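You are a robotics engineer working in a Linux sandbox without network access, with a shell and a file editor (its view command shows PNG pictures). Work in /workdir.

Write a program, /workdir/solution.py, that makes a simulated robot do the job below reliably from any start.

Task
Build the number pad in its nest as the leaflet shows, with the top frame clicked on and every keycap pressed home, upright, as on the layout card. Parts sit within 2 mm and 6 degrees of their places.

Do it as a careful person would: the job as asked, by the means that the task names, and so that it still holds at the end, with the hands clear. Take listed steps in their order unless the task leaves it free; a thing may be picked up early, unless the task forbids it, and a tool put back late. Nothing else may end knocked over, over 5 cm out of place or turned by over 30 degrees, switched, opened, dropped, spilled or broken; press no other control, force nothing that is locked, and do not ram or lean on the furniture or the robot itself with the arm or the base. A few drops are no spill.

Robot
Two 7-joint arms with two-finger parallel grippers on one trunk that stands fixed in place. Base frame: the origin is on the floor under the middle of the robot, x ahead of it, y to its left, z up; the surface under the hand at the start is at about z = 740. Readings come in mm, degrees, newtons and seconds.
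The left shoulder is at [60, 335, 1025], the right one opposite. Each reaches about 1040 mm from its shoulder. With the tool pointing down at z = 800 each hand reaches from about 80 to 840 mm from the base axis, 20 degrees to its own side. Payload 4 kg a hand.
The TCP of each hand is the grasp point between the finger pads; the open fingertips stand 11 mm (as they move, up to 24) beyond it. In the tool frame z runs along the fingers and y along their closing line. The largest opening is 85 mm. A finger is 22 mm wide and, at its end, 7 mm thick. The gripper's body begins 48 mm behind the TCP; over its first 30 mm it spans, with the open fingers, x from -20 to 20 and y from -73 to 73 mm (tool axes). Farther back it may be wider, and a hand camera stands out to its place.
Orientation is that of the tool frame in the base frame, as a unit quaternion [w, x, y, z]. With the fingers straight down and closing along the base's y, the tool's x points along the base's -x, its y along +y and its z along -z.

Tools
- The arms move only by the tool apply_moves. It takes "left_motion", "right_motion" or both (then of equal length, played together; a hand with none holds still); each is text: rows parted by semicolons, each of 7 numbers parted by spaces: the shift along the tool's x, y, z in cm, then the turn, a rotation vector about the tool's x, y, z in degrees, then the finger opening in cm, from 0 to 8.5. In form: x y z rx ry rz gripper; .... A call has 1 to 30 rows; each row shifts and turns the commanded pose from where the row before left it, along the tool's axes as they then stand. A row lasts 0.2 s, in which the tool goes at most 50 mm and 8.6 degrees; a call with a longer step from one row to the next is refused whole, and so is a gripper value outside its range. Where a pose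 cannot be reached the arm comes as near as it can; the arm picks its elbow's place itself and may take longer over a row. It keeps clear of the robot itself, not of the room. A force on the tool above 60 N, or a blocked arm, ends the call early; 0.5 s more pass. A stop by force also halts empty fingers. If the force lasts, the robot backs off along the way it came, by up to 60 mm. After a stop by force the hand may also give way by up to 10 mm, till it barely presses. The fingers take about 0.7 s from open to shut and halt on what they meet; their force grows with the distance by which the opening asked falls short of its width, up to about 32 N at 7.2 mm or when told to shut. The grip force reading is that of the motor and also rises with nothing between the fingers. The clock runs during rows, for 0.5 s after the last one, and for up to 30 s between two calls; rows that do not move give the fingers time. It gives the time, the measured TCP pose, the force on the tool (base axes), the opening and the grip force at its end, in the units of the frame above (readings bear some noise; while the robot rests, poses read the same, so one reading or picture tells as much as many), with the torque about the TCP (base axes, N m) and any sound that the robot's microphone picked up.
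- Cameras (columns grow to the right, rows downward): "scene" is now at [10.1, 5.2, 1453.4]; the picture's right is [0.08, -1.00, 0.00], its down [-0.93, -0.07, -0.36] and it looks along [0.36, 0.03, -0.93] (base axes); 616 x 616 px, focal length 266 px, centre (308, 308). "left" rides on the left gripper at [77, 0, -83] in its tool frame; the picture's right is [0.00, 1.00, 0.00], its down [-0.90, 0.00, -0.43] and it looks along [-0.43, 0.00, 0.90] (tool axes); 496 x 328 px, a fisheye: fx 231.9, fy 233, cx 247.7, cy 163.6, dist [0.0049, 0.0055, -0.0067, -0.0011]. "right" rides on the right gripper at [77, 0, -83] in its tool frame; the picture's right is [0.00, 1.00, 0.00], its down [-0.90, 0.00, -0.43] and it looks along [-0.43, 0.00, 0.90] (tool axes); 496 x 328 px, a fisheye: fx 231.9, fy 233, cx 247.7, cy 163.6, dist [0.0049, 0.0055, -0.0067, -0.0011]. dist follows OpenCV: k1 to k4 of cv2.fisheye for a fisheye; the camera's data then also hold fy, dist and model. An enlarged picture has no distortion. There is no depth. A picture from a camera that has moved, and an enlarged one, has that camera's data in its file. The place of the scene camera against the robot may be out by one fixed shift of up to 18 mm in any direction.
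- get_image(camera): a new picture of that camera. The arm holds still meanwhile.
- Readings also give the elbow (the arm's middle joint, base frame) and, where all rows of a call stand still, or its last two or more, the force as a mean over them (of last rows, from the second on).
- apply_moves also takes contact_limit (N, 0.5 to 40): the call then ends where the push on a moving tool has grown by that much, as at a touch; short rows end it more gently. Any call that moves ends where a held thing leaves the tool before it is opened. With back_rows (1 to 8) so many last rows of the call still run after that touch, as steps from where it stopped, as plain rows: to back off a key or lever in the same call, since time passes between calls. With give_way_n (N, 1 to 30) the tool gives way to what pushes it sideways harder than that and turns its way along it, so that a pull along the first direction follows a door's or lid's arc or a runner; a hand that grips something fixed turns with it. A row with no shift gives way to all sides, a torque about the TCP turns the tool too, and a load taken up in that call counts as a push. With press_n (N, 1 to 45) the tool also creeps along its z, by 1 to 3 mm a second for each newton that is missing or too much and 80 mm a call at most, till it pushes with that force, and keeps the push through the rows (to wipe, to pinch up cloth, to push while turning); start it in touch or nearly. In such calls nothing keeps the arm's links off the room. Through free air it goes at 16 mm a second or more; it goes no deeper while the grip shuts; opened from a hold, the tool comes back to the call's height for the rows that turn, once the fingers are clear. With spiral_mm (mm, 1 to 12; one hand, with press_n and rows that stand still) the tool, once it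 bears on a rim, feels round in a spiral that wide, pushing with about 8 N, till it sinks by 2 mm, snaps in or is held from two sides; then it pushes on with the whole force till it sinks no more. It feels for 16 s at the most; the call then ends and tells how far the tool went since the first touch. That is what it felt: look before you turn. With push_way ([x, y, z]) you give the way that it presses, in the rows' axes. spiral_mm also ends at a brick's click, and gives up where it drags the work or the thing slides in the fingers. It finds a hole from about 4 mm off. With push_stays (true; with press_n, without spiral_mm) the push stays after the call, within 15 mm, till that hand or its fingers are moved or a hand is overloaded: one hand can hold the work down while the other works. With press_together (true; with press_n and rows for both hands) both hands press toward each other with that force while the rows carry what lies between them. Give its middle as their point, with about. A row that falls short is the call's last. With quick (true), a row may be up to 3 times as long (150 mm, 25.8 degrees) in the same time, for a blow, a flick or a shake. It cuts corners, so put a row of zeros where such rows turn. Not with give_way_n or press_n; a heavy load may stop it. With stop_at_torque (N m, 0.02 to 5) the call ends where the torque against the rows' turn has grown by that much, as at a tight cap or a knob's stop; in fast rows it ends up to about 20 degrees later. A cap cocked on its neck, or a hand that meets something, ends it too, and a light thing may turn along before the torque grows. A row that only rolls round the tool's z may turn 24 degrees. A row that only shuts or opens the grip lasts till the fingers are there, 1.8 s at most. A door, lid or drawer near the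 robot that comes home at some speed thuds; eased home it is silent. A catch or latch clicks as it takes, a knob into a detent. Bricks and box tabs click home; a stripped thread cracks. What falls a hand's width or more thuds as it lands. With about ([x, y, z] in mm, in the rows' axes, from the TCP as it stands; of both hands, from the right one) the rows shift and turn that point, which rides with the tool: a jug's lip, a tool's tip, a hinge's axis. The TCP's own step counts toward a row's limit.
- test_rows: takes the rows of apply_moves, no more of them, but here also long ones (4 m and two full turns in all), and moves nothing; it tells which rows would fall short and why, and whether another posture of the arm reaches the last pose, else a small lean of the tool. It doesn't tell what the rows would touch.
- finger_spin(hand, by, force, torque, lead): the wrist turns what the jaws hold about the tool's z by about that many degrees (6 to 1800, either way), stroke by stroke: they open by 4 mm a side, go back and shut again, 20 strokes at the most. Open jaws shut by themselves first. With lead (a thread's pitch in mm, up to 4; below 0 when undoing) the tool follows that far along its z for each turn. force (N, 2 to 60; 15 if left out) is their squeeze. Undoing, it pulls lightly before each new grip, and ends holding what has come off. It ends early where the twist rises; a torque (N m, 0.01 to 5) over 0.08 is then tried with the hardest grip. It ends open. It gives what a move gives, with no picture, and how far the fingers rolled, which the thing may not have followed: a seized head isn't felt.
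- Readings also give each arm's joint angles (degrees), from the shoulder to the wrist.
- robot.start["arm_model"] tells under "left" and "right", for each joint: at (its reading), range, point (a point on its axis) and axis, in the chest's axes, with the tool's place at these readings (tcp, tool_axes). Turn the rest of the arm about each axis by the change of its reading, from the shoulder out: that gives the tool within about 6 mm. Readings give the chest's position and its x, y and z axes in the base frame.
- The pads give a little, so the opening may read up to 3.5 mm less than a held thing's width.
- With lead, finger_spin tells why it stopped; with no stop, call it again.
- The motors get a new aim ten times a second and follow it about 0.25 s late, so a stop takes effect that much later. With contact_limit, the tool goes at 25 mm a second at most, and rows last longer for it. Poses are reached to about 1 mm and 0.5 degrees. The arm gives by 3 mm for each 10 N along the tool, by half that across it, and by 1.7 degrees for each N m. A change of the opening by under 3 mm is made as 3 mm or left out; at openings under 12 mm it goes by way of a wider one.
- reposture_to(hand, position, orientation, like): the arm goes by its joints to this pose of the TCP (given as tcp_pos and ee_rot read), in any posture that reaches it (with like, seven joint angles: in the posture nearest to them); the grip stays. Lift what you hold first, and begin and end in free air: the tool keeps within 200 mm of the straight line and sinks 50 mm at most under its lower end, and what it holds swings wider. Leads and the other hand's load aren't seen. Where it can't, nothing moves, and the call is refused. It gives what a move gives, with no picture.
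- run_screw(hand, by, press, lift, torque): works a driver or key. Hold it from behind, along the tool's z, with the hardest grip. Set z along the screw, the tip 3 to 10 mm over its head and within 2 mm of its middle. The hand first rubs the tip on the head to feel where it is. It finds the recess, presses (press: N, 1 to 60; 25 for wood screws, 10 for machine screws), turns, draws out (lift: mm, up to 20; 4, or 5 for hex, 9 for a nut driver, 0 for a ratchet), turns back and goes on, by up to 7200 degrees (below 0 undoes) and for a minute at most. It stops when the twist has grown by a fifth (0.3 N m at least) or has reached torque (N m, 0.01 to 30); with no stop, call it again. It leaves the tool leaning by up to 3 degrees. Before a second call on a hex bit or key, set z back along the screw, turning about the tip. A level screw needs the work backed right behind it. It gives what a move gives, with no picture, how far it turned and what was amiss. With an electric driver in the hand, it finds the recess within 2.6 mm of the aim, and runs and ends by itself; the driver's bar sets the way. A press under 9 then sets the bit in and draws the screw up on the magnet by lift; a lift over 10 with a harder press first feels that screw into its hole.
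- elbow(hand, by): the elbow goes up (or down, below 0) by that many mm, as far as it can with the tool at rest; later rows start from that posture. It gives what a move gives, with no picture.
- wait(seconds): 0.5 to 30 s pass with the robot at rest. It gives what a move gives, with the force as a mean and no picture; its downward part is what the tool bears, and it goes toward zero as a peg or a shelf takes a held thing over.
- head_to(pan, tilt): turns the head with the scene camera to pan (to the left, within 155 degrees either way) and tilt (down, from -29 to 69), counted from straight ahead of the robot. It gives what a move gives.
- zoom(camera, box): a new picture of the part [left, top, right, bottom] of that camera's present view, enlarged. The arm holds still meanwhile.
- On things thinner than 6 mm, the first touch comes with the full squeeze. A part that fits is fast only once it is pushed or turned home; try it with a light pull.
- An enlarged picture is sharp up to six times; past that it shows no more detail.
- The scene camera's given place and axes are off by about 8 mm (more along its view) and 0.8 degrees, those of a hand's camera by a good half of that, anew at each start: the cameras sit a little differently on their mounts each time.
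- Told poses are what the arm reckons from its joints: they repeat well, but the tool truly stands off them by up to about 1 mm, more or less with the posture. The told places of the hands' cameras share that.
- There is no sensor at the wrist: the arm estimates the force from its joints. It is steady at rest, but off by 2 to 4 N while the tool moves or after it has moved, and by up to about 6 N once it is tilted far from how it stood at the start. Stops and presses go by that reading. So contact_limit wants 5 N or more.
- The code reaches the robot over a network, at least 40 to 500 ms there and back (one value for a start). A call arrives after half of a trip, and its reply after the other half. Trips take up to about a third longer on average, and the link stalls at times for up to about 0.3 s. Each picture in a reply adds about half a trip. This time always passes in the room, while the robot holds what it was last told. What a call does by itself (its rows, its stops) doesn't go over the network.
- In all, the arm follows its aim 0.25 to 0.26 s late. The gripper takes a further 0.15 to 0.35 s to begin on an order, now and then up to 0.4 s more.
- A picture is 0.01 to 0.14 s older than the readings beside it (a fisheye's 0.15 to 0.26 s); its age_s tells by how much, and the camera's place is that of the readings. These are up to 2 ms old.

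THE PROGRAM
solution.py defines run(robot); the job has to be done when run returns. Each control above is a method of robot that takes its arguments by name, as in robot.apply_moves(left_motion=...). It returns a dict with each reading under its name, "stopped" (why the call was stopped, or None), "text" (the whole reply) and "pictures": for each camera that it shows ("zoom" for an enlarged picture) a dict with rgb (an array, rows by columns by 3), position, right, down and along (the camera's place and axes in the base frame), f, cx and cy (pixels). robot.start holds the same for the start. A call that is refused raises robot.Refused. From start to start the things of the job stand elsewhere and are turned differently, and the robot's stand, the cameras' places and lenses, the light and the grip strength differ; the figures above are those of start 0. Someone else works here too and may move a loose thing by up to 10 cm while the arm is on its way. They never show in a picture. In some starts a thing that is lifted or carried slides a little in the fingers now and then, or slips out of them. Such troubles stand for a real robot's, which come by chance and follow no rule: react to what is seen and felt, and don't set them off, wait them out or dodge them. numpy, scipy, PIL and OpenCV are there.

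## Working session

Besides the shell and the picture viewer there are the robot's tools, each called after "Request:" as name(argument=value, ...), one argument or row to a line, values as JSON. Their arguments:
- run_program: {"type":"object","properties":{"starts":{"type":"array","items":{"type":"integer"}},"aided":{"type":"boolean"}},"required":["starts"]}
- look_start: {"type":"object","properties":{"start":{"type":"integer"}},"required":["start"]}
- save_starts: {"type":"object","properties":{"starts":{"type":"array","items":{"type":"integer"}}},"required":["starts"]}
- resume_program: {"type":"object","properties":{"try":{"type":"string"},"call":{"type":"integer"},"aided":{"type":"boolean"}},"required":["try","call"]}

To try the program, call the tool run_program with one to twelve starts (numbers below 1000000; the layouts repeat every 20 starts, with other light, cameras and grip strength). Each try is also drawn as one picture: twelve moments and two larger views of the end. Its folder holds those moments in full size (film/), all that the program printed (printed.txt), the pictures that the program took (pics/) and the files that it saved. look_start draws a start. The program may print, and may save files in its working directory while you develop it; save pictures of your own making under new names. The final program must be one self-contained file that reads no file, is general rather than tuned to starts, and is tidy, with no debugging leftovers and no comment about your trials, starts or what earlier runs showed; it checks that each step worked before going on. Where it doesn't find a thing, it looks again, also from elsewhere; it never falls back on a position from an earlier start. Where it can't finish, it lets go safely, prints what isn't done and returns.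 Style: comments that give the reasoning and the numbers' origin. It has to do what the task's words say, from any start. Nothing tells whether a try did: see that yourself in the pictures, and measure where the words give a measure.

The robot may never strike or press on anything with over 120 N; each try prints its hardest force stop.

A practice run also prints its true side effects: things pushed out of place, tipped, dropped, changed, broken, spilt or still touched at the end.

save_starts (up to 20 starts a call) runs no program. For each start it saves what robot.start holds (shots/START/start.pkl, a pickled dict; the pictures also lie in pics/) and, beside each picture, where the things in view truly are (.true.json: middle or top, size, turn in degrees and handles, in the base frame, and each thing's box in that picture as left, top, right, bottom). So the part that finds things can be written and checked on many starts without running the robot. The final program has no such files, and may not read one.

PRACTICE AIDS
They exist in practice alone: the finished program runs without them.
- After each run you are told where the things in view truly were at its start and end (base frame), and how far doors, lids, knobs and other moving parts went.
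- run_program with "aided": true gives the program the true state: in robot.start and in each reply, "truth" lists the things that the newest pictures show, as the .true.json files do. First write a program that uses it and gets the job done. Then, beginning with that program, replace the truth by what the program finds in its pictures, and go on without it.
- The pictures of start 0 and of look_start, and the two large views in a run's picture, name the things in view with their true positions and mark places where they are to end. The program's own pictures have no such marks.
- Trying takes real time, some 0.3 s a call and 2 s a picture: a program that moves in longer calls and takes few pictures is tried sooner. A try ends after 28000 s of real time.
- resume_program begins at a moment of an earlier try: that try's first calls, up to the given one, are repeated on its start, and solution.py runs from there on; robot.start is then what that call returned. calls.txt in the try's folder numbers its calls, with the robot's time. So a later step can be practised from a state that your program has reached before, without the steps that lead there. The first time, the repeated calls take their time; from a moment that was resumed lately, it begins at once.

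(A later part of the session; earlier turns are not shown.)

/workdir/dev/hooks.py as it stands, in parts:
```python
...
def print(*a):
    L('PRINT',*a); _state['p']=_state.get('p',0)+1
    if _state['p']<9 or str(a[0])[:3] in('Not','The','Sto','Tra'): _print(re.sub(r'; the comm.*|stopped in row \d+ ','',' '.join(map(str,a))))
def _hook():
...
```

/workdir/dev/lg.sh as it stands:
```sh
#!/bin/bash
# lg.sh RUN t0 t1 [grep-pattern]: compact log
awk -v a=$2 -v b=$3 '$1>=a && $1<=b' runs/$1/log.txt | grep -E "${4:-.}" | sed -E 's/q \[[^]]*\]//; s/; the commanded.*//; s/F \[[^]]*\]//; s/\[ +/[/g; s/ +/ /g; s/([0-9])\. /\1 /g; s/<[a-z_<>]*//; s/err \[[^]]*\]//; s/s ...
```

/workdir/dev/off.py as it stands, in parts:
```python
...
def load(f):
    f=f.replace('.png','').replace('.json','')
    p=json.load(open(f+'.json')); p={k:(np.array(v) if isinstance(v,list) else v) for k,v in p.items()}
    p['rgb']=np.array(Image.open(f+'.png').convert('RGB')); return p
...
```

Request:
run_program(
  starts=[26,30,35],
)

```text
start 26: the program ran to its end; ended at 549 s after 353 calls; force stops 0; side effects: none; picture: runs/014_start26/film.png
truly, at the start (base frame, mm): green membrane middle [468.0, 198.0, 757.0], turned -93.0 degrees; blue dome sheet middle [464.0, 110.0, 759.0], turned -93.0 degrees; top frame middle [472.0, 286.0, 761.0], turned -93.0 degrees; seven keycap middle [315.0, -208.0, 749.0], turned 39.0 degrees; eight keycap middle [311.0, -143.0, 749.0], turned 83.0 degrees; nine keycap middle [297.0, -279.0, 749.0], turned -157.0 degrees; four keycap middle [304.0, -56.0, 749.0], turned 131.0 degrees; five keycap middle [562.0, -63.0, 749.0], turned 142.0 degrees; six keycap middle [282.0, 69.0, 749.0], turned 166.0 degrees; one keycap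 middle [375.0, -207.0, 749.0], turned 171.0 degrees; two keycap middle [285.0, -383.0, 749.0], turned 143.0 degrees; three keycap middle [567.0, 10.0, 749.0], turned 110.0 degrees; zero keycap middle [524.0, 28.0, 749.0], turned 36.0 degrees; delete keycap middle [569.0, -262.0, 749.0], turned -136.0 degrees; enter keycap middle [533.0, -177.0, 749.0], turned 148.0 degrees; parts rest middle [468.0, 198.0, 748.0], turned -93.0 degrees
truly, at the end (base frame, mm): green membrane middle [460.0, -74.0, 755.0], turned -90.0 degrees; blue dome sheet middle [460.0, -74.0, 758.0], turned -90.0 degrees; top frame middle [461.0, -75.0, 766.0], turned -90.0 degrees; seven keycap middle [481.0, -56.0, 772.0], turned -91.0 degrees; eight keycap middle [481.0, -75.0, 772.0], turned -90.0 degrees; nine keycap middle [481.0, -94.0, 772.0], turned -91.0 degrees; four keycap middle [462.0, -56.0, 772.0], turned -90.0 degrees; five keycap middle [462.0, -75.0, 772.0], turned -91.0 degrees; six keycap middle [462.0, -94.0, 772.0], turned -90.0 degrees; one keycap middle [443.0, -56.0, 772.0], turned -89.0 degrees; two keycap middle [443.0, -75.0, 772.0], turned -90.0 degrees; three keycap middle [443.0, -94.0, 772.0], turned -91.0 degrees; zero keycap middle [424.0, -56.0, 772.0], turned -91.0 degrees; delete keycap middle [424.0, -75.0, 772.0], turned -89.0 degrees; enter keycap middle [424.0, -94.0, 772.0], turned -91.0 degrees; blue plug middle [309.0, 527.0, 746.0], turned -180.0 degrees
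The number pad is built.

start 30: the program ran to its end; ended at 557 s after 386 calls; force stops 0; side effects: none; picture: runs/014_start30/film.png
truly, at the start (base frame, mm): green membrane middle [358.0, 264.0, 757.0], turned -67.0 degrees; blue dome sheet middle [392.0, 183.0, 759.0], turned -67.0 degrees; top frame middle [323.0, 345.0, 761.0], turned -67.0 degrees; seven keycap middle [558.0, -216.0, 749.0], turned -69.0 degrees; eight keycap middle [364.0, -203.0, 749.0], turned -93.0 degrees; nine keycap middle [331.0, -88.0, 749.0], turned -148.0 degrees; four keycap middle [645.0, -101.0, 749.0], turned -119.0 degrees; five keycap middle [535.0, -64.0, 749.0], turned -147.0 degrees; six keycap middle [470.0, -76.0, 749.0], turned 159.0 degrees; one keycap middle [305.0, -35.0, 749.0], turned -105.0 degrees; two keycap middle [333.0, -237.0, 749.0], turned -40.0 degrees; three keycap middle [521.0, -322.0, 749.0], turned -26.0 degrees; zero keycap middle [585.0, 13.0, 749.0], turned 172.0 degrees; delete keycap middle [517.0, 156.0, 749.0], turned -54.0 degrees; enter keycap middle [446.0, -326.0, 749.0], turned 98.0 degrees; parts rest middle [358.0, 264.0, 748.0], turned -67.0 degrees
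truly, at the end (base frame, mm): green membrane middle [461.0, 25.0, 755.0], turned -90.0 degrees; blue dome sheet middle [460.0, 25.0, 758.0], turned -90.0 degrees; top frame middle [460.0, 25.0, 766.0], turned -90.0 degrees; seven keycap middle [481.0, 44.0, 772.0], turned -89.0 degrees; eight keycap middle [481.0, 25.0, 772.0], turned -90.0 degrees; nine keycap middle [481.0, 6.0, 772.0], turned -90.0 degrees; four keycap middle [462.0, 44.0, 772.0], turned -89.0 degrees; five keycap middle [462.0, 25.0, 772.0], turned -89.0 degrees; six keycap middle [462.0, 6.0, 772.0], turned -91.0 degrees; one keycap middle [443.0, 44.0, 772.0], turned -90.0 degrees; two keycap middle [443.0, 25.0, 772.0], turned -91.0 degrees; three keycap middle [443.0, 6.0, 772.0], turned -91.0 degrees; zero keycap middle [424.0, 44.0, 772.0], turned -92.0 degrees; delete keycap middle [424.0, 25.0, 772.0], turned -91.0 degrees; enter keycap middle [424.0, 6.0, 772.0], turned -89.0 degrees; yellow connector box middle [340.0, -570.0, 748.0], turned -87.0 degrees
The number pad is built.

start 35: the program ran to its end; ended at 779 s after 521 calls; force stops 0; side effects: none; picture: runs/014_start35/film.png
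truly, at the start (base frame, mm): green membrane middle [426.0, 238.0, 757.0], turned -115.0 degrees; blue dome sheet middle [388.0, 158.0, 759.0], turned -115.0 degrees; top frame middle [463.0, 318.0, 761.0], turned -115.0 degrees; seven keycap middle [502.0, -162.0, 749.0], turned -122.0 degrees; eight keycap middle [271.0, -243.0, 749.0], turned -178.0 degrees; nine keycap middle [518.0, -364.0, 749.0], turned -50.0 degrees; four keycap middle [497.0, -59.0, 748.0], turned 166.0 degrees; five keycap middle [277.0, -320.0, 749.0], turned 39.0 degrees; six keycap middle [220.0, 96.0, 749.0], turned -161.0 degrees; one keycap middle [547.0, 31.0, 749.0], turned 108.0 degrees; two keycap middle [235.0, -127.0, 749.0], turned -156.0 degrees; three keycap middle [474.0, 62.0, 749.0], turned -116.0 degrees; zero keycap middle [517.0, -216.0, 749.0], turned 143.0 degrees; delete keycap middle [570.0, -81.0, 749.0], turned -95.0 degrees; enter keycap middle [552.0, -126.0, 749.0], turned -105.0 degrees; leaflet middle [705.0, 76.0, 873.0], turned -93.0 degrees
truly, at the end (base frame, mm): green membrane middle [411.0, -24.0, 755.0], turned -90.0 degrees; blue dome sheet middle [411.0, -24.0, 758.0], turned -90.0 degrees; top frame middle [410.0, -24.0, 766.0], turned -90.0 degrees; seven keycap middle [431.0, -5.0, 772.0], turned -90.0 degrees; eight keycap middle [431.0, -24.0, 772.0], turned -90.0 degrees; nine keycap middle [431.0, -43.0, 772.0], turned -90.0 degrees; four keycap middle [412.0, -5.0, 772.0], turned -90.0 degrees; five keycap middle [412.0, -24.0, 772.0], turned -90.0 degrees; six keycap middle [412.0, -43.0, 772.0], turned -90.0 degrees; one keycap middle [393.0, -5.0, 772.0], turned -90.0 degrees; two keycap middle [393.0, -24.0, 772.0], turned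 -90.0 degrees; three keycap middle [393.0, -43.0, 772.0], turned -90.0 degrees; zero keycap middle [374.0, -5.0, 772.0], turned -90.0 degrees; delete keycap middle [374.0, -24.0, 772.0], turned -90.0 degrees; enter keycap middle [374.0, -43.0, 772.0], turned -90.0 degrees; blue plug middle [259.0, 577.0, 746.0], turned -180.0 degrees
key 4: the cap is not in the fingers
key 5: the left arm fell short
key 5: the left arm fell short
key 5: the left arm fell short
key 5: the left arm fell short
key 5: the left arm fell short
key 5: the left arm fell short
key 5: the left arm fell short
The number pad is built.
```

```bash
cd /workdir; cp -r src dev/src_014; grep -n "PRINT" runs/014_start35/log.txt | head -30; grep -c . runs/014_start35/log.txt; tail -1 runs/014_start*/log.txt
```

```text
242: 258.9 PRINT key 4: the cap is not in the fingers
346: 371.2 PRINT key 5: the left arm fell short
363: 387.6 PRINT key 5: the left arm fell short
380: 403.1 PRINT key 5: the left arm fell short
397: 419.8 PRINT key 5: the left arm fell short
414: 436.6 PRINT key 5: the left arm fell short
431: 453.4 PRINT key 5: the left arm fell short
448: 470.2 PRINT key 5: the left arm fell short
465: 486.7 PRINT key 5: the left arm fell short
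486: 507.3 PRINT key 5: the left arm fell short
507: 528.7 PRINT key 5: the left arm fell short
765: 779.1 PRINT The number pad is built.
766tail: option used in invalid context -- 1
```

View /workdir/runs/014_start35/film.png

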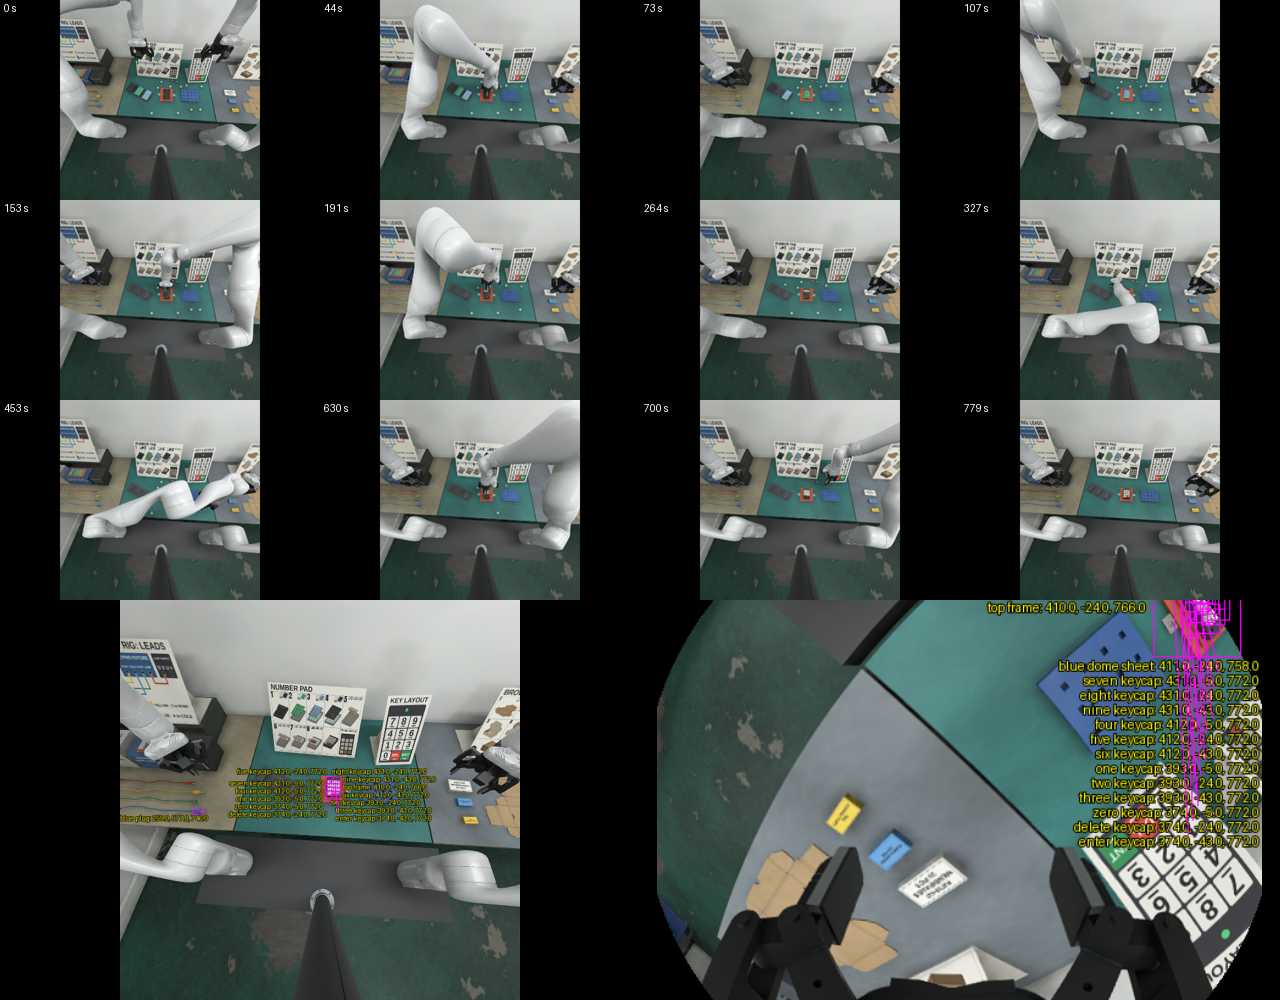

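```bash
cd /workdir && W=210 dev/lg.sh 014_start35 235 392
```

```text
 236.1 r lower [515.5 96 768.3] yaw 177  open 18.1/6N 
 237.6 r set_grip [515.5 96 768.4] yaw 177 open 30.4/0N 
 239.2 r rise [515 96.1 825.5] yaw 177  open 30.4/0N 
 241.7 r go [533.3 95.6 826.5] yaw 177  open 30.4/0N 
 241.7 CAPS 0.2s 4 w 0 1.16 [533 94.8 0 ] #37
 241.7 RET fit_key False 
 241.7 == fit_key 4
 246.9 r park [330.7 -429.9 999.9] yaw -45  open 30.4/0N 
 250.0 l go [532.2 94.7 825.7] yaw -1  open 30.0/0N 
 250.0 CAPS 0.2s 4 w 0 1.23 [533.5 94 -0 ] #38
 251.6 l go [534.3 94.4 795.1] yaw -2  open 30.0/0N 
 253.4 l lower [533.3 94.3 776.7] yaw -2  open 30.0/0N 
 254.7 l set_grip [533.3 94.3 776.7] yaw -2 open 14.1/0N 
 256.0 l set_grip [533.3 94.3 776.7] yaw -2 open 10.8/0N 
 257.4 l set_grip [533.3 94.3 776.7] yaw -2 open 8.0/0N 
 258.9 l set_grip [533.3 94.3 776.7] yaw -2 open 4.4/0N 
 258.9 PRINT key 4: the cap is not in the fingers
 260.0 l rise [533.1 94.5 825.9] yaw -2  open 4.4/0N 
 260.0 == fit_key 4
 262.8 l park [330 430.3 1000.8] yaw 45  open 4.4/0N 
 262.8 CAPS 1.0s 6 w 0 1.20 [218.3 95.5 -0 ]; None w None 0.23 [473.8 61.5 0 ] #40
 262.8 CAPS 1.1s 3 w 0 1.23 [473.8 61.6 0 ]; 1 w 0 1.22 [547.4 31.3 0 ]; None w 97 0.91 [505 191.2 -0 ]; None r 97 0.61 [573.3 -81.1 0 ] #41
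 262.8 CAPS 0.4s 2 w 0 1.22 [234.1 -126.3 -0 ] #42
 262.8 CAPS 0.5s 0 w 0 1.21 [517.7 -215.6 0 ]; DEL r 0 1.07 [570.2 -80.8 -0 ]; ENT g 0 0.95 [553 -126.2 -0 ] #43
 262.8 CAPS 0.3s 5 w 0 1.19 [275.8 -319.1 -0 ] #44
 262.8 CAPS 0.1s  #45
 274.2 l go [505 191.5 825.9] yaw -100  open 30.4/0N 
 274.2 CAPS 0.2s None w 97 0.75 [504.4 190.9 -0 ] #46
 276.3 l go [505.1 190.5 793.8] yaw -102  open 30.4/0N 
 278.3 l lower [504.3 190.9 775.5] yaw -102  open 30.4/0N 
 280.0 l set_grip [504.3 190.8 775.6] yaw -102 open 18.1/7N 
 281.7 l rise [503.5 191.3 825.8] yaw -102  open 18.1/7N 
 284.5 l travel [513.6 88.7 826.5] yaw -162  open 18.1/8N 
 285.4 l go [513.9 89.1 779.2] yaw -162  open 18.1/8N 
 287.4 l lower [513.4 88.5 768.8] yaw -162  open 18.1/8N 
 288.6 l set_grip [513.4 88.4 769 ] yaw -162 open 30.4/0N 
 290.3 l rise [513 88.5 826.3] yaw -162  open 30.4/0N 
 292.7 l go [533.4 94.7 825.8] yaw -162  open 30.4/0N 
 292.7 CAPS 0.1s None w 48 1.22 [531.2 94.1 -0 ] #47
 292.7 RET fit_key False 
 292.7 == fit_key 4
 295.5 l go [525.7 91.9 825.9] yaw -158  open 30.4/0N 
 295.5 CAPS 0.1s None w 48 1.20 [531.5 94.2 -0 ] #48
 297.5 l go [525.5 91.7 791.9] yaw -158  open 30.4/0N 
 299.3 l lower [525.9 91.8 773.9] yaw -158  open 30.4/0N 
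 301.3 l set_grip [525.9 91.7 774.1] yaw -158 open 18.1/8N 
 302.9 l rise [525.9 91.6 825.5] yaw -158  open 18.1/8N 
 306.0 l go [535.7 89.5 784.2] yaw -72  open 18.1/9N 
 307.8 l lower [535.3 89.4 774.2] yaw -72  open 18.1/8N 
 309.0 l set_grip [535.3 89.4 774.3] yaw -72 open 30.0/0N 
 310.7 l rise [535.8 89.3 825.4] yaw -72  open 30.0/0N 
 312.3 l go [533.2 94.5 826.2] yaw -72  open 30.0/0N 
 312.3 CAPS 0.1s None w 48 1.25 [533.8 95.1 -0 ] #49
 312.3 RET fit_key False 
 312.3 == fit_key 4
 314.0 l go [533.8 95 825.1] yaw -73  open 30.0/0N 
 314.0 CAPS 0.1s None w 48 1.25 [533.7 94.9 -0 ] #50
 315.3 l go [533.7 95.4 792.8] yaw -73  open 30.0/0N 
 317.2 l lower [534 95.5 774.1] yaw -73  open 30.0/0N 
 319.2 l set_grip [533.9 94.7 775.2] yaw -73 open 18.1/9N 
 320.8 l rise [533.9 95.2 826.9] yaw -73  open 18.1/8N 
 324.3 l travel [515.5 88.8 826.1] yaw -162  open 18.1/8N 
 325.1 l go [516.2 88.5 778.8] yaw -162  open 18.1/8N 
 327.2 l lower [516.2 89.7 769 ] yaw -162  open 18.1/8N 
 328.4 l set_grip [516.2 89.7 769 ] yaw -162 open 30.4/0N 
 330.1 l rise [515.8 89.4 825.8] yaw -162  open 30.4/0N 
 332.5 l go [533.4 95.4 826.1] yaw -162  open 30.4/0N 
 332.5 CAPS 0.1s 4 w 0 1.21 [533.4 95.2 -0 ] #51
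 332.5 RET fit_key False 
 332.5 == fit_key 4
 336.6 l go [533.8 94.9 825.6] yaw 107  open 30.4/0N 
 336.6 CAPS 0.1s 4 w 0 1.24 [534 96 -0.] #52
 338.1 l go [534.5 96 795.5] yaw 107  open 30.4/0N 
 339.9 l lower [534.3 96.1 777.3] yaw 107  open 30.0/0N 
 341.3 l set_grip [534.2 96.1 777.2] yaw 107 open 16.0/6N 
 343.0 l rise [534.2 96.4 826 ] yaw 107  open 15.6/4N 
 347.9 l travel [410.6 -6 826 ] yaw -90  open 15.6/5N 
 349.1 l go [411.7 -6.2 815.5] yaw -90  open 15.6/5N 
 349.1 FIT insert 0.99 [411.64 -6.14 794.86 -1.71 -0.07 0.3 ] d [0.04 -0.09 0.64 0.11 -1.7 -0.3 ] #53
 349.1 FIT refit_nest 0.95 [409.45 -25.52 739.56 0.01 -0 0.19] d [0.01 -0.56 -0.14 0.01 -0 0.12]
 350.4 l go [412.1 -6.7 809.6] yaw -90  open 15.6/5N 
 352.3 l lower [411.9 -7.2 807.2] yaw -90  open 15.6/5N  6 (left hand): TOUCH
 353.5 l go [411.6 -6.8 816 ] yaw -90  open 15.6/4N 
 353.5 FIT insert 0.97 [411.47 -6.12 795.17 0.56 0.06 0.43] d [-0.06 0.02 0.2 -0.11 0.41 -0.13] #54
 353.5 FIT refit_nest 0.93 [409.38 -25.86 739.51 -0.01 0.11 0.17] d [-0.05 -0.9 -0.19 -0.01 0.11 0.1 ]
 354.8 l go [411.6 -6.2 809.8] yaw -90  open 15.6/4N 
 356.8 l lower [411.4 -6.7 804.7] yaw -90  open 15.6/4N 
 357.6 l insert [411.4 -6.7 804.7] yaw -90  open 15.6/4N 
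 358.9 l set_grip [411.2 -6.8 804.4] yaw -90 open 25.3/0N 
 360.1 l insert [411.9 -6.5 818 ] yaw -90  open 25.3/0N 
 360.1 RET insert None 
 361.3 l go [411.1 -6 833.8] yaw -90  open 0.0/30N 
 361.3 RET in_holes {'4'}  #55
 362.4 l go [411.3 -5.8 808 ] yaw -90  open 0.0/30N 
 365.1 l press [411.5 -6.1 803.8] yaw -90 open 0.0/31N heard: snap
 365.9 l press [411 -5.7 816.6] yaw -90  open 0.0/30N 
 366.7 l rise [410.7 -5.7 826.4] yaw -90  open 0.0/29N 
 366.7 RET press True 
 366.7 RET fit_key True 
 366.7 == fit_key 5
 369.5 l go [284.7 -301.1 824.2] yaw -138  open 30.0/0N 
 370.3 l go [284.8 -302 824.3] yaw -138  open 30.0/0N 
 371.2 l go [284.8 -302 824.3] yaw -138  open 30.0/0N 
 371.2 PRINT key 5: the left arm fell short
 371.2 == fit_key 5
 376.7 l park [326.4 429.2 1003.2] yaw 45  open 30.0/0N 
 376.7 CAPS 0.9s 6 w 0 1.20 [218.4 95.5 -0 ]; None w None 0.24 [473.8 61.5 0 ] #57
 376.7 CAPS 1.1s 3 w 0 1.23 [473.8 61.6 0 ]; 1 w 0 1.22 [547.4 31.3 0 ]; None r 97 0.58 [573.2 -81.1 0 ] #58
 376.7 CAPS 0.4s 2 w 0 1.22 [234.1 -126.3 -0 ] #59
 376.7 CAPS 0.5s 0 w 0 1.21 [517.7 -215.6 0 ]; DEL r 0 1.07 [570.2 -80.8 -0 ]; ENT g 0 0.97 [553 -126.3 -0 ] #60
 376.7 CAPS 0.3s 5 w 0 1.20 [275.8 -319 -0 ] #61
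 385.9 l go [279.5 -302.7 826.3] yaw 128  open 30.0/0N 
 386.8 l go [279.6 -303.1 826.6] yaw 127  open 30.0/0N 
 387.6 l go [279.5 -303.2 826.8] yaw 127  open 30.0/0N 
 387.6 PRINT key 5: the left arm fell short
 387.6 == fit_key 5
```

```bash
cd /workdir && awk '$1>=366 && $1<=600' runs/014_start35/log.txt | grep -v -E "PIC|CAPS|FIT" | sed -E 's/\[ +/[/g; s/ +/ /g; s/([0-9])\. /\1 /g; s/<[a-z_<>]*//' | cut -c1-200 | head -90
```

```text
 366.7 l rise [410.7 -5.7 826.4] yaw -90 err [-0.61 0.19 0.7 ] open 0.0/29N F [-2 1 -1.] q [74 46 50 97 -41 57 -99] 
 366.7 RET press True 
 366.7 RET fit_key True 
 366.7 == fit_key 5
 369.5 l go [284.7 -301.1 824.2] yaw -138 err [8.9 17.96 -1.5 ] open 30.0/0N F [-1 1 1.] q [82 64 38 46 -34 78 -98] 
 370.3 l go [284.8 -302 824.3] yaw -138 err [9 17.06 -1.4 ] open 30.0/0N F [-1 0 0.] q [82 64 37 46 -34 78 -98] 
 371.2 l go [284.8 -302 824.3] yaw -138 err [9 17.06 -1.4 ] open 30.0/0N F [-2 0 1.] q [82 64 37 46 -34 78 -98] 
 371.2 PRINT key 5: the left arm fell short
 371.2 == fit_key 5
 376.7 l park [326.4 429.2 1003.2] yaw 45 err [-3.6 -0.8 3.2] open 30.0/0N F [-1 -0 0.] q [58 -7 74 117 7 65 147] 
 385.9 l go [279.5 -302.7 826.3] yaw 128 err [3.69 16.35 0.6 ] open 30.0/0N F [0 -2 2.] q [78 62 23 46 -21 76 -9] 
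 386.8 l go [279.6 -303.1 826.6] yaw 127 err [3.79 15.95 0.9 ] open 30.0/0N F [1 -0 -1.] q [78 62 23 45 -21 76 -9] 
 387.6 l go [279.5 -303.2 826.8] yaw 127 err [3.69 15.85 1.1 ] open 30.0/0N F [1 -0 -1.] q [78 62 23 45 -21 76 -9] 
 387.6 PRINT key 5: the left arm fell short
 387.6 == fit_key 5
 392.2 l park [333.2 429.1 1003.1] yaw 44 err [3.2 -0.9 3.1] open 30.0/0N F [2 2 2.] q [20 0 40 115 0 65 156] 
 401.4 l go [275.5 -307.1 825.3] yaw 128 err [-0.3 11.95 -0.4 ] open 30.0/0N F [0 0 0.] q [77 62 17 44 -15 75 -13] 
 402.2 l go [275.5 -306.7 825.7] yaw 128 err [-0.3 12.35 0 ] open 30.0/0N F [0 0 0.] q [77 62 17 44 -15 75 -12] 
 403.1 l go [275.6 -306.8 825.7] yaw 128 err [-0.2 12.25 0 ] open 30.0/0N F [0 0 0.] q [77 62 17 44 -15 75 -12] 
 403.1 PRINT key 5: the left arm fell short
 403.1 == fit_key 5
 407.6 l park [337.5 428.2 1002.6] yaw 44 err [7.5 -1.8 2.6] open 30.0/0N F [-3 -1 1.] q [10 1 30 114 0 65 156] 
 418.1 l go [270.7 -309 824.7] yaw -143 err [-5.11 10.05 -1 ] open 30.0/0N F [-2 0 1.] q [80 64 27 44 -24 77 -98] 
 418.9 l go [270.6 -309.1 825.4] yaw -143 err [-5.21 9.95 -0.3 ] open 30.0/0N F [-2 0 0.] q [80 63 26 44 -24 77 -98] 
 419.8 l go [270.6 -309.1 825.5] yaw -143 err [-5.21 9.95 -0.2 ] open 30.0/0N F [-2 0 1.] q [80 63 26 44 -24 77 -98] 
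 419.8 PRINT key 5: the left arm fell short
 419.8 == fit_key 5
 425.4 l park [330.8 429.8 1003.1] yaw 45 err [0.8 -0.2 3.1] open 30.0/0N F [-1 0 -0.] q [12 0 33 115 0 65 156] 
 434.9 l go [277.3 -307.3 825.4] yaw 128 err [1.49 11.75 -0.3 ] open 30.0/0N F [-2 -0 2.] q [74 62 10 44 -9 75 -15] 
 435.8 l go [277.5 -307.1 825.4] yaw 128 err [1.69 11.95 -0.3 ] open 30.0/0N F [-2 -0 2.] q [74 62 10 44 -9 74 -15] 
 436.6 l go [277.6 -307.1 825.4] yaw 128 err [1.79 11.95 -0.3 ] open 30.0/0N F [-2 -0 2.] q [74 62 10 44 -9 74 -15] 
 436.6 PRINT key 5: the left arm fell short
 436.6 == fit_key 5
 441.3 l park [333 428.8 1002.7] yaw 45 err [3 -1.2 2.7] open 30.0/0N F [1 -1 -0.] q [4 0 24 115 0 65 155] 
 451.7 l go [273 -308.9 824.7] yaw -143 err [-2.81 10.15 -1 ] open 30.0/0N F [-2 0 -0.] q [78 63 20 44 -18 76 -100] 
 452.6 l go [273 -309.1 825.1] yaw -143 err [-2.81 9.95 -0.6 ] open 30.0/0N F [-3 0 0.] q [78 63 20 44 -18 76 -100] 
 453.4 l go [273 -309 825.1] yaw -143 err [-2.81 10.05 -0.6 ] open 30.0/0N F [-3 0 0.] q [78 63 20 44 -18 76 -100] 
 453.4 PRINT key 5: the left arm fell short
 453.4 == fit_key 5
 459.1 l park [328.4 430.1 1003.7] yaw 45 err [-1.6 0.1 3.7] open 30.0/0N F [-0 -0 -0.] q [3 0 24 115 0 65 156] 
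 468.5 l go [278.4 -305.6 824.2] yaw 128 err [2.59 13.45 -1.5 ] open 30.0/0N F [-1 -1 -0.] q [76 62 16 44 -14 75 -13] 
 469.3 l go [278.5 -305.3 824.2] yaw 128 err [2.69 13.75 -1.5 ] open 30.0/0N F [-1 -0 -0.] q [76 62 16 44 -14 75 -13] 
 470.2 l go [278.5 -305.4 824.2] yaw 128 err [2.69 13.65 -1.5 ] open 30.0/0N F [-1 -0 -0.] q [76 62 16 44 -14 75 -13] 
 470.2 PRINT key 5: the left arm fell short
 470.2 == fit_key 5
 474.7 l park [337.9 429.6 1001.7] yaw 45 err [7.9 -0.4 1.7] open 30.0/0N F [-1 1 2.] q [10 1 30 115 0 65 156] 
 485.0 l go [269.6 -309.8 826.6] yaw -143 err [-6.2 9.25 0.9 ] open 30.0/0N F [-1 2 2.] q [82 64 34 45 -31 78 -96] 
 485.9 l go [269.9 -309.4 826.1] yaw -143 err [-5.9 9.65 0.4 ] open 30.0/0N F [-0 2 1.] q [82 64 34 45 -30 78 -96] 
 486.7 l go [269.9 -309.5 826.3] yaw -143 err [-5.9 9.55 0.6 ] open 30.0/0N F [-0 2 1.] q [82 64 34 45 -30 78 -96] 
 486.7 PRINT key 5: the left arm fell short
 486.7 == fit_key 5
 492.3 l park [332.1 430.7 1003.2] yaw 45 err [2.1 0.7 3.2] open 30.0/0N F [-1 0 0.] q [18 0 39 115 0 65 156] 
 501.7 l go [275.1 -309 825.4] yaw 128 err [-0.7 10.05 -0.3 ] open 30.0/0N F [2 2 0.] q [77 63 19 44 -17 76 -12] 
 504.1 l go [274.8 -318.3 825.4] yaw 129 err [-1 0.75 -0.3 ] open 30.0/0N F [1 2 1.] q [69 65 -9 39 8 77 -24] 
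 505.6 l go [274.7 -318.3 825.5] yaw 129 err [-1.07 1.6 30.33] open 30.0/0N F [1 2 1.] q [69 65 -9 39 8 77 -24] 
 506.5 l go [274.8 -318.1 824.3] yaw 129 err [-0.97 1.8 29.13] open 30.0/0N F [1 2 0.] q [69 65 -9 39 8 77 -24] 
 507.3 l go [274.8 -318.2 824.4] yaw 129 err [-0.97 1.7 29.23] open 30.0/0N F [1 2 -0.] q [69 65 -9 39 8 77 -24] 
 507.3 PRINT key 5: the left arm fell short
 507.3 == fit_key 5
 512.3 l park [332.1 430.4 1000 ] yaw 45 err [2.1 0.4 0 ] open 30.0/0N F [-0 -1 1.] q [-24 1 -4 115 0 64 155] 
 523.1 l go [274.8 -310.3 826.8] yaw -143 err [-1.01 8.75 1.1 ] open 30.0/0N F [-0 -0 0.] q [76 63 15 43 -14 76 -102] 
 525.5 l go [275.3 -318.3 826.1] yaw -141 err [-0.51 0.75 0.4 ] open 30.0/0N F [-1 2 -0.] q [68 65 -13 39 12 77 -115] 
 527.0 l go [275.3 -318.3 826.3] yaw -141 err [-0.35 2.11 31.13] open 30.0/0N F [-1 2 -0.] q [68 65 -13 39 12 77 -115] 
 527.8 l go [275.6 -319.5 825.1] yaw -141 err [-0.05 0.91 29.93] open 30.0/0N F [-2 2 -1.] q [68 65 -13 39 12 77 -115] 
 528.7 l go [275.6 -319.4 825.4] yaw -141 err [-0.05 1.01 30.23] open 30.0/0N F [-2 2 -0.] q [68 65 -13 39 12 77 -115] 
 528.7 PRINT key 5: the left arm fell short
 528.7 == fit_key 5
 534.1 l park [330 430.9 1000.1] yaw 45 err [0 0.9 0.1] open 30.0/0N F [1 1 -0.] q [-80 50 -113 114 45 91 93] 
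 542.1 r go [279.2 -323.3 825.6] yaw -51 err [0.26 -0.37 -0.5 ] open 30.4/0N F [0 -2 -0.] q [-57 40 -68 136 41 42 87] 
 544.1 r go [280.4 -323.9 792.6] yaw -50 err [0.5 0.04 -0.45] open 30.4/0N F [1 -2 -1.] q [-51 43 -59 138 49 35 82] 
 545.9 r lower [280.4 -324.4 774.8] yaw -50 err [0.5 -0.46 -0.25] open 30.4/0N F [0 -0 -0.] q [-48 44 -54 139 54 32 79] 
 547.1 r set_grip [280.5 -324.3 774.8] yaw -50 open 16.7/8N F [0 -0 -0.] q [-48 44 -54 139 54 32 79] 
 548.8 r rise [280.4 -324.2 826.7] yaw -50 err [0.33 -0.09 0.6 ] open 16.7/8N F [1 -0 -1.] q [-57 39 -68 136 41 42 88] 
 552.1 r travel [539.4 94.1 824.5] yaw -3 err [0.33 -0.61 -1.6 ] open 16.0/5N F [0 -1 -2.] q [25 74 -59 37 45 92 121] 
 553.6 r go [540.2 94.4 786 ] yaw -3 err [1.13 -0.31 0.9 ] open 16.0/5N F [-0 -0 -1.] q [24 76 -57 39 46 88 121] 
 555.7 r lower [540.5 94.8 777.2] yaw -3 err [1.43 0.09 2.1 ] open 16.0/5N F [1 -2 2.] q [24 77 -57 39 46 87 121] 
 556.9 r set_grip [540.3 94.5 775.1] yaw -3 open 29.6/0N F [2 -1 -2.] q [24 77 -57 40 46 86 121] 
 559.3 r rise [539.9 94.3 823.2] yaw -3 err [-0.11 -0.4 -2.9 ] open 29.6/0N F [0 -1 -2.] q [24 74 -60 38 46 91 121] 
 560.7 r go [533.5 94.1 825.7] yaw -3 err [0.07 -0.94 -0.4 ] open 29.6/0N F [-0 -1 -2.] q [22 67 -56 56 51 78 110] 
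 560.7 RET fit_key False 
 560.7 == fit_key 5
 562.6 r go [532.7 95.8 826.1] yaw -3 err [0 0.06 0 ] open 29.6/0N F [1 -0 -2.] q [22 67 -56 56 51 78 110] 
 564.2 r go [533 95.2 795.2] yaw -3 err [0.29 -0.27 -0.37] open 29.6/0N F [1 -1 -0.] q [22 69 -55 58 52 75 109] 
 566.0 r lower [533.1 95.1 777.8] yaw -3 err [0.39 -0.37 0.23] open 29.6/0N F [-0 -1 -0.] q [22 70 -54 58 53 73 109] 
 568.1 r set_grip [532.9 95.3 777.8] yaw -3 open 16.0/9N F [0 -1 -1.] q [22 70 -55 59 54 74 108] 
 569.9 r rise [532.2 95.2 826.4] yaw -3 err [-0.61 -0.18 0.3 ] open 16.0/8N F [0 -1 -1.] q [22 67 -56 56 51 78 110] 
 575.1 r travel [411.5 -24.7 826.3] yaw -179 err [-0.24 -0.2 0.2 ] open 16.0/8N F [-0 0 0.] q [28 38 -20 100 17 44 -56] 
 576.4 r go [411.9 -24.4 815.5] yaw -179 err [0.16 0.1 -0.3 ] open 16.0/9N F [0 -0 -1.] q [28 39 -19 100 18 43 -56] 
 577.6 r go [412.2 -25.5 809.1] yaw 180 err [0.25 -0.53 -0.19] open 16.0/8N F [1 -1 -1.] q [29 40 -18 100 18 42 -57] 
 579.6 r lower [411.8 -25.2 804.8] yaw 180 err [-0.15 -0.23 2.01] open 16.0/8N F [0 -2 3.] q [29 40 -18 101 18 42 -57] 
```

```bash
cd /workdir && for r in 014_start26 014_start30 014_start35; do echo $r; awk '/ lower<insert/{s=$0; sub(/.*lower<insert<fit_key/,"",s); print $1,$2,s} /FIT insert/{print} /FIT refit_nest/{print} /RET insert/{print}' runs/$r/log.txt | sed -E 's/q \[[^]]*\]//; s/\[ +/[/g; s/ +/ /g; s/([0-9])\. /\1 /g; s/stopped in row//' | awk '/FIT insert/{a=$4; d=$0; sub(/.* d /,"",d); next} /FIT refit/{b=$4; e=$0; sub(/.* d /,"",e); next} /RET/{next} {sub(/yaw.*err/,"err"); sub(/open[^F]*/,""); print $0,"|",a,d,"|",b,e}' | cut -c1-190; done
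```

```text
014_start26
152.6 r [479.4 -56.4 803.6] err [-0.17 -0.07 -0.3 ] F [-2 -1 2.]  | 1.00 [-0.44 0.14 0.11 -0.02 -2.57 -0.54] | 0.91 [-0.06 -0.21 0.36 0.08 -0.02 0.03]
182.4 r [482.5 -74.9 804.6] err [0.22 -0.33 1.32] F [-2 -2 3.]  | 1.00 [0.7 -0.62 0.05 -0.4 0.05 0.25] | 0.92 [0.65 -0.03 -0.34 0.09 0.09 0.09]
225.4 r [482.3 -93.6 804.9] err [0.19 -0.2 1.38] F [-2 -1 2.]  7 (right hand): TOUCH; the commanded pose now lies on the row's line, as far along as the tool got  | 1.00 [0.25 -0.7 0.62 0.37
257.8 l [462 -55.9 804.9] err [0.05 -0.04 0.43] F [-0 1 1.]  | 0.98 [-0.29 -0.28 0.07 0.22 -0.75 -0.02] | 0.81 [0.17 0.54 0.22 -0.07 0.09 -0.15]
292.3 r [463.5 -74 805 ] err [0.27 0.63 2.7 ] F [-2 -1 1.]  7 (right hand): TOUCH; the commanded pose now lies on the row's line, as far along as the tool got  | 0.88 [1 -0.91 0.19 0.27 -0.7
323.2 l [461.3 -94.7 804.8] err [0.45 -0.24 1.51] F [-1 2 3.]  | 0.93 [-0.73 -0.05 0.2 -0.46 -0.67 0.65] | 0.71 [-0.63 0.01 0.27 -0.04 -0.11 -0.14]
354.1 r [443.8 -55.8 805.1] err [0.19 0.11 1.89] F [-1 -1 3.]  | 0.91 [0.38 -0.89 -0.08 0.28 -1.2 0.16] | 0.94 [0.36 -0.2 -0.13 0.06 0.06 -0.06]
408.0 l [442.7 -75.5 804.9] err [0.24 0.12 1.96] F [-2 2 4.]  | 0.91 [-0.13 -0.09 -0.01 -0.22 -0.55 0.7 ] | 0.89 [-0.1 -0.24 -0.34 0 -0.05 -0.38]
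436.4 l [442.4 -95.2 805.1] err [-0.05 -0.12 1.61] F [-2 2 3.]  | 0.97 [-0.19 0.22 -0.25 -0.06 -1.15 -0.4 ] | 0.96 [-0.18 -0.61 0.11 -0.01 0.09 -0.16]
464.3 l [423.4 -57.3 804.6] err [0.22 -0.32 1.05] F [-1 1 2.]  | 0.99 [-0.02 -0.15 0.17 -0.03 -2.38 -0.55] | 0.96 [0.19 -0.25 0.16 0.09 0 -0.26]
496.5 r [424.4 -75 805 ] err [0.51 0.44 1.61] F [-1 -0 3.]  7 (right hand): TOUCH; the commanded pose now lies on the row's line, as far along as the tool got  | 0.99 [-0.52 -0.3 0.52 0.88 0
533.3 r [423.7 -94.7 804.7] err [0.4 -0.16 1.14] F [-3 -1 4.]  | 1.00 [-0.35 -0 0.26 -0.17 -0.45 -0.79] | 0.96 [-0.07 0.6 -0.2 0.01 0 -0.21]
014_start30
138.6 r [481.6 42.9 803.2] err [0.12 -0.16 -0.16] F [1 -2 3.]  | 0.98 [0.35 -0.1 0.04 -0.83 0.1 1.14] | 0.95 [-0.41 -0.61 0.03 0.03 0.06 0.07]
263.0 l [481.2 25.9 803.3] err [0.25 -0.12 0.05] F [3 0 2.]  | 0.94 [-0.68 0.32 -0.34 -0.06 -0.62 -0.02] | 0.83 [-0.24 0.92 0.1 -0.02 0.03 -0.02]
287.6 l [480.9 6.7 804.7] err [0.33 0.11 1.19] F [1 1 8.]  | 1.00 [0.37 0.02 -0.26 -0.34 1.77 -0.01] | 0.89 [-0.64 -0.1 0.17 -0.03 0.04 -0.11]
317.5 r [462.5 44.6 804.6] err [0.08 -0.23 1.53] F [1 -1 4.]  | 0.91 [-0.5 -0.22 -0.3 -0.39 -0.36 0.55] | 0.76 [0.48 0.6 0.08 -0.04 0.02 -0.03]
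343.0 r [462.6 24.9 804.7] err [0.3 -0.1 1.84] F [2 -3 3.]  7 (right hand): TOUCH; the commanded pose now lies on the row's line, as far along as the tool got  | 0.93 [-0.21 0.39 0.09 0.08 0
373.3 l [461.9 6.6 804.7] err [0.11 -0.61 2.18] F [0 1 6.]  | 0.93 [0.02 0.15 0.01 0.27 0.94 -0.2 ] | 0.73 [-0.41 0.64 -0.01 -0.08 -0.01 -0.33]
398.2 l [443.1 44.5 804.6] err [0.02 -0.38 1.18] F [3 0 7.]  | 0.98 [-0.22 0.15 0.35 0.22 -0.17 -0.44] | 0.92 [0.09 0.3 -0.19 -0.02 -0.07 -0.07]
427.3 r [443.1 24.9 804.4] err [-0.05 0.24 1.73] F [2 -1 5.]  | 0.99 [0.22 0.31 0.34 0.05 -0.43 -0.14] | 0.96 [0.2 -0.54 -0.26 -0 -0.04 0.08]
452.6 r [443 6.5 804.4] err [-0.56 -0.01 1.54] F [2 -3 4.]  | 1.00 [-0.9 0.31 0.04 0.46 0.42 -0.7 ] | 0.97 [-0.34 0.08 0.01 -0.07 -0.03 0.03]
484.1 l [424.4 44.2 805.2] err [0.07 -0.31 2.12] F [1 2 4.]  7 (left hand): TOUCH; the commanded pose now lies on the row's line, as far along as the tool got  | 1.00 [-0.39 0.09 0.17 0.29 2
508.5 l [424.3 25.4 805 ] err [0.01 0.23 1.83] F [2 2 6.]  | 1.00 [-0.03 0.39 -0.01 0.38 2.56 -0.32] | 0.95 [-0.21 0.46 -0.1 -0.02 -0 -0.02]
539.7 r [424.2 6.4 804.5] err [0.39 0.26 1.66] F [1 -0 4.]  | 1.00 [-0.08 -0.24 0.1 -0.17 0.29 0.36] | 0.99 [-0.33 -0.2 -0.17 -0.05 -0.03 0.05]
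014_start35
149.3 r [430 -6.1 803.9] err [-0.13 0.3 0.24] F [-1 -0 -1.]  | 0.99 [-0.36 0.69 0.04 0.11 -0.26 -0.26] | 0.84 [0.15 -0.29 0.38 0.09 -0.02 0.19]
181.2 l [430.7 -23.1 802.9] err [0.3 0.18 0.03] F [-1 0 -0.]  | 0.95 [0.43 -0.02 -0.34 0.11 -0.07 -0.47] | 0.86 [-0.14 0.72 0.2 0 -0.02 0.07]
210.8 r [431.1 -43.6 803.4] err [0.08 -0.2 0.53] F [0 0 1.]  | 0.98 [-0.22 -0.19 -0.04 0.47 0.36 -0.56] | 0.95 [-0.13 -0.28 0.23 -0.03 0.06 0.01]
352.3 l [411.9 -7.2 807.2] err [0.43 0.01 4.01] F [-1 -0 -0.]  6 (left hand): TOUCH; the commanded pose now lies on the row's line, as far along as the tool got  | 0.99 [0.04 -0.09 0.64 0.11
356.8 l [411.4 -6.7 804.7] err [-0.16 -0.27 1.34] F [-2 1 5.]  | 0.97 [-0.06 0.02 0.2 -0.11 0.41 -0.13] | 0.93 [-0.05 -0.9 -0.19 -0.01 0.11 0.1 ]
579.6 r [411.8 -25.2 804.8] err [-0.15 -0.23 2.01] F [0 -2 3.]  | 0.97 [-0.29 -0.44 -0.42 0.26 -0.26 -0.49] | 0.88 [-0.01 0.03 -0.09 0.14 0.01 -0.04]
605.7 r [412 -44.2 804.7] err [-0.13 0.31 1.34] F [-1 -2 2.]  | 0.92 [1.02 -0.3 0.06 0.15 -0.6 -0.4 ] | 0.97 [-0.22 0.49 0.11 -0.01 0.03 0.01]
634.6 r [393.3 -5.3 804.6] err [0.19 -0.05 1.87] F [1 -2 3.]  | 0.95 [-0.72 0.05 -0.34 0.12 -0.68 -0.36] | 0.93 [0.19 0.68 0.16 0.03 0 -0.06]
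660.6 r [392.5 -24.5 804.9] err [-0.1 0.1 1.84] F [-1 -1 3.]  | 0.99 [0.25 -0.65 -0.06 0.15 -0.68 -0.38] | 0.97 [-0.02 0.45 0.03 -0.17 -0.03 0.1 ]
686.3 r [393.3 -43.5 804.9] err [0.48 0.07 1.57] F [1 -1 2.]  | 0.97 [0.31 -0.38 -0.01 0.68 -1.14 -0.7 ] | 0.99 [-0.45 0.53 -0.04 0 -0.07 0.07]
713.7 r [374.8 -5.1 804.7] err [-0.14 0.44 2.51] F [1 -2 4.]  | 0.91 [-0.05 0.43 -0.22 0.11 -0.99 -0.36] | 0.92 [0.44 0.53 -0.22 -0.08 -0.05 0.02]
739.0 r [373.8 -24.2 804.6] err [-0.28 0.08 1.35] F [-1 -2 3.]  | 1.00 [-0.32 0.18 0.39 -0.75 0.12 0.47] | 0.91 [0.39 0.23 -0.21 -0.12 -0.05 0.02]
764.1 r [373.7 -43.7 804.9] err [0.48 -0.09 2.6 ] F [-1 0 0.]  7 (right hand): TOUCH; the commanded pose now lies on the row's line, as far along as the tool got  | 0.98 [-0.29 0.52 0.01 0.0
```

```bash
cd /workdir && ls shots shots/15 shots/15/pics; cat dev/o2.py | head -40; python3 - <<'E'
import json,glob
for s in (15,6,10):
    f=glob.glob(f'shots/{s}/pics/*scene*.true.json')[0]; t=json.load(open(f))
    if s==15: print(json.dumps(t)[:700])
    t=t if isinstance(t,list) else t.get('things',t)
    print(s,[(x['name'][:6],x.get('middle')) for x in t if 'key' in x['name']][:12])
E
```

```text
shots:
0
1
10
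11
12
13
14
15
16
17
18
19
2
3
4
5
6
7
8
9

shots/15:
pics
start.pkl

shots/15/pics:
000_left.json
000_left.png
000_left.true.json
000_right.json
000_right.png
000_right.true.json
000_scene.json
000_scene.png
000_scene.true.json
# offline access to runs with the light recording (>=014) 
exec(open('dev/o.py').read())
def recs(d):
    R={}; F=sorted(glob.glob(f'runs/{d}/pics/*_zoom.png'),key=lambda f:int(f.split('/')[-1].split('_')[0]))
    with open(f'runs/{d}/rec.pkl','rb') as f:
        while True:
            try: r=pickle.load(f)
            except Exception: break
            if 'fit' in r: R[r['n']]['fits'].append(r['fit']); R[r['n']]['clear']=r['clear']
            else: R[r['n']]=dict(r,fits=[],file=F[r['n']] if r['n']<len(F) else None)
    return [R[k] for k in sorted(R)]
def recpic(r,masked=True):
    p=Picture.__new__(Picture); p.rgb=np.array(Image.open(r['file']).convert('RGB')).astype(np.float32); p.camera,p.f,p.centre=r['camera'],r['f'],r['centre']; p.tints={}
    p.clear=np.unpackbits(r['clear'])[:p.rgb.shape[0]*p.rgb.shape[1]].reshape(p.rgb.shape[:2]) if masked and 'clear' in r else np.pad(np.ones(np.array(p.rgb.shape[:2])-8,np.uint8),4); return p
def recshape(f):
    s=Shape.__new__(Shape); s.spacing,s.solids,s.marks=f[:3]; return s
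def show(cs,t): return '; '.join('%s %s %s %.2f %s'%(c.name,c.tint[0],c.tilt,c.score,np.r_[c.middle[:2],c.level-t].round(1)) for c in cs)
{"time_s": 0.0, "things": [{"name": "green membrane", "centre": [426.0, 238.0, 757.0], "size": [57.0, 94.0, 1.0], "yaw": -115.0, "tilt": 0, "foot_top_z": [757.0, 758.0], "box": [216, 262, 244, 290]}, {"name": "blue dome sheet", "centre": [389.0, 158.0, 759.0], "size": [57.0, 94.0, 4.0], "yaw": -115.0, "tilt": 0, "foot_top_z": [757.0, 761.0], "box": [239, 270, 267, 299]}, {"name": "top frame", "centre": [463.0, 318.0, 761.0], "size": [63.0, 100.0, 9.0], "yaw": -115.0, "tilt": 0, "foot_top_z": [757.0, 766.0], "box": [191, 251, 223, 282]}, {"name": "seven keycap", "centre": [501.0, -162.0, 749.0], "size": [18.0, 18.0, 18.0], "yaw": -122.0, "tilt": 0, "foot_top_z": [740.0, 757.0]}, {"name": "eig
15 [('seven ', None), ('eight ', None), ('nine k', None), ('four k', None), ('five k', None), ('six ke', None), ('one ke', None), ('two ke', None), ('three ', None), ('zero k', None), ('delete', None), ('enter ', None)]
6 [('seven ', None), ('eight ', None), ('nine k', None), ('four k', None), ('five k', None), ('six ke', None), ('one ke', None), ('two ke', None), ('three ', None), ('zero k', None), ('delete', None), ('enter ', None)]
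10 [('seven ', None), ('eight ', None), ('nine k', None), ('four k', None), ('five k', None), ('six ke', None), ('one ke', None), ('two ke', None), ('three ', None), ('zero k', None), ('delete', None), ('enter ', None)]
```

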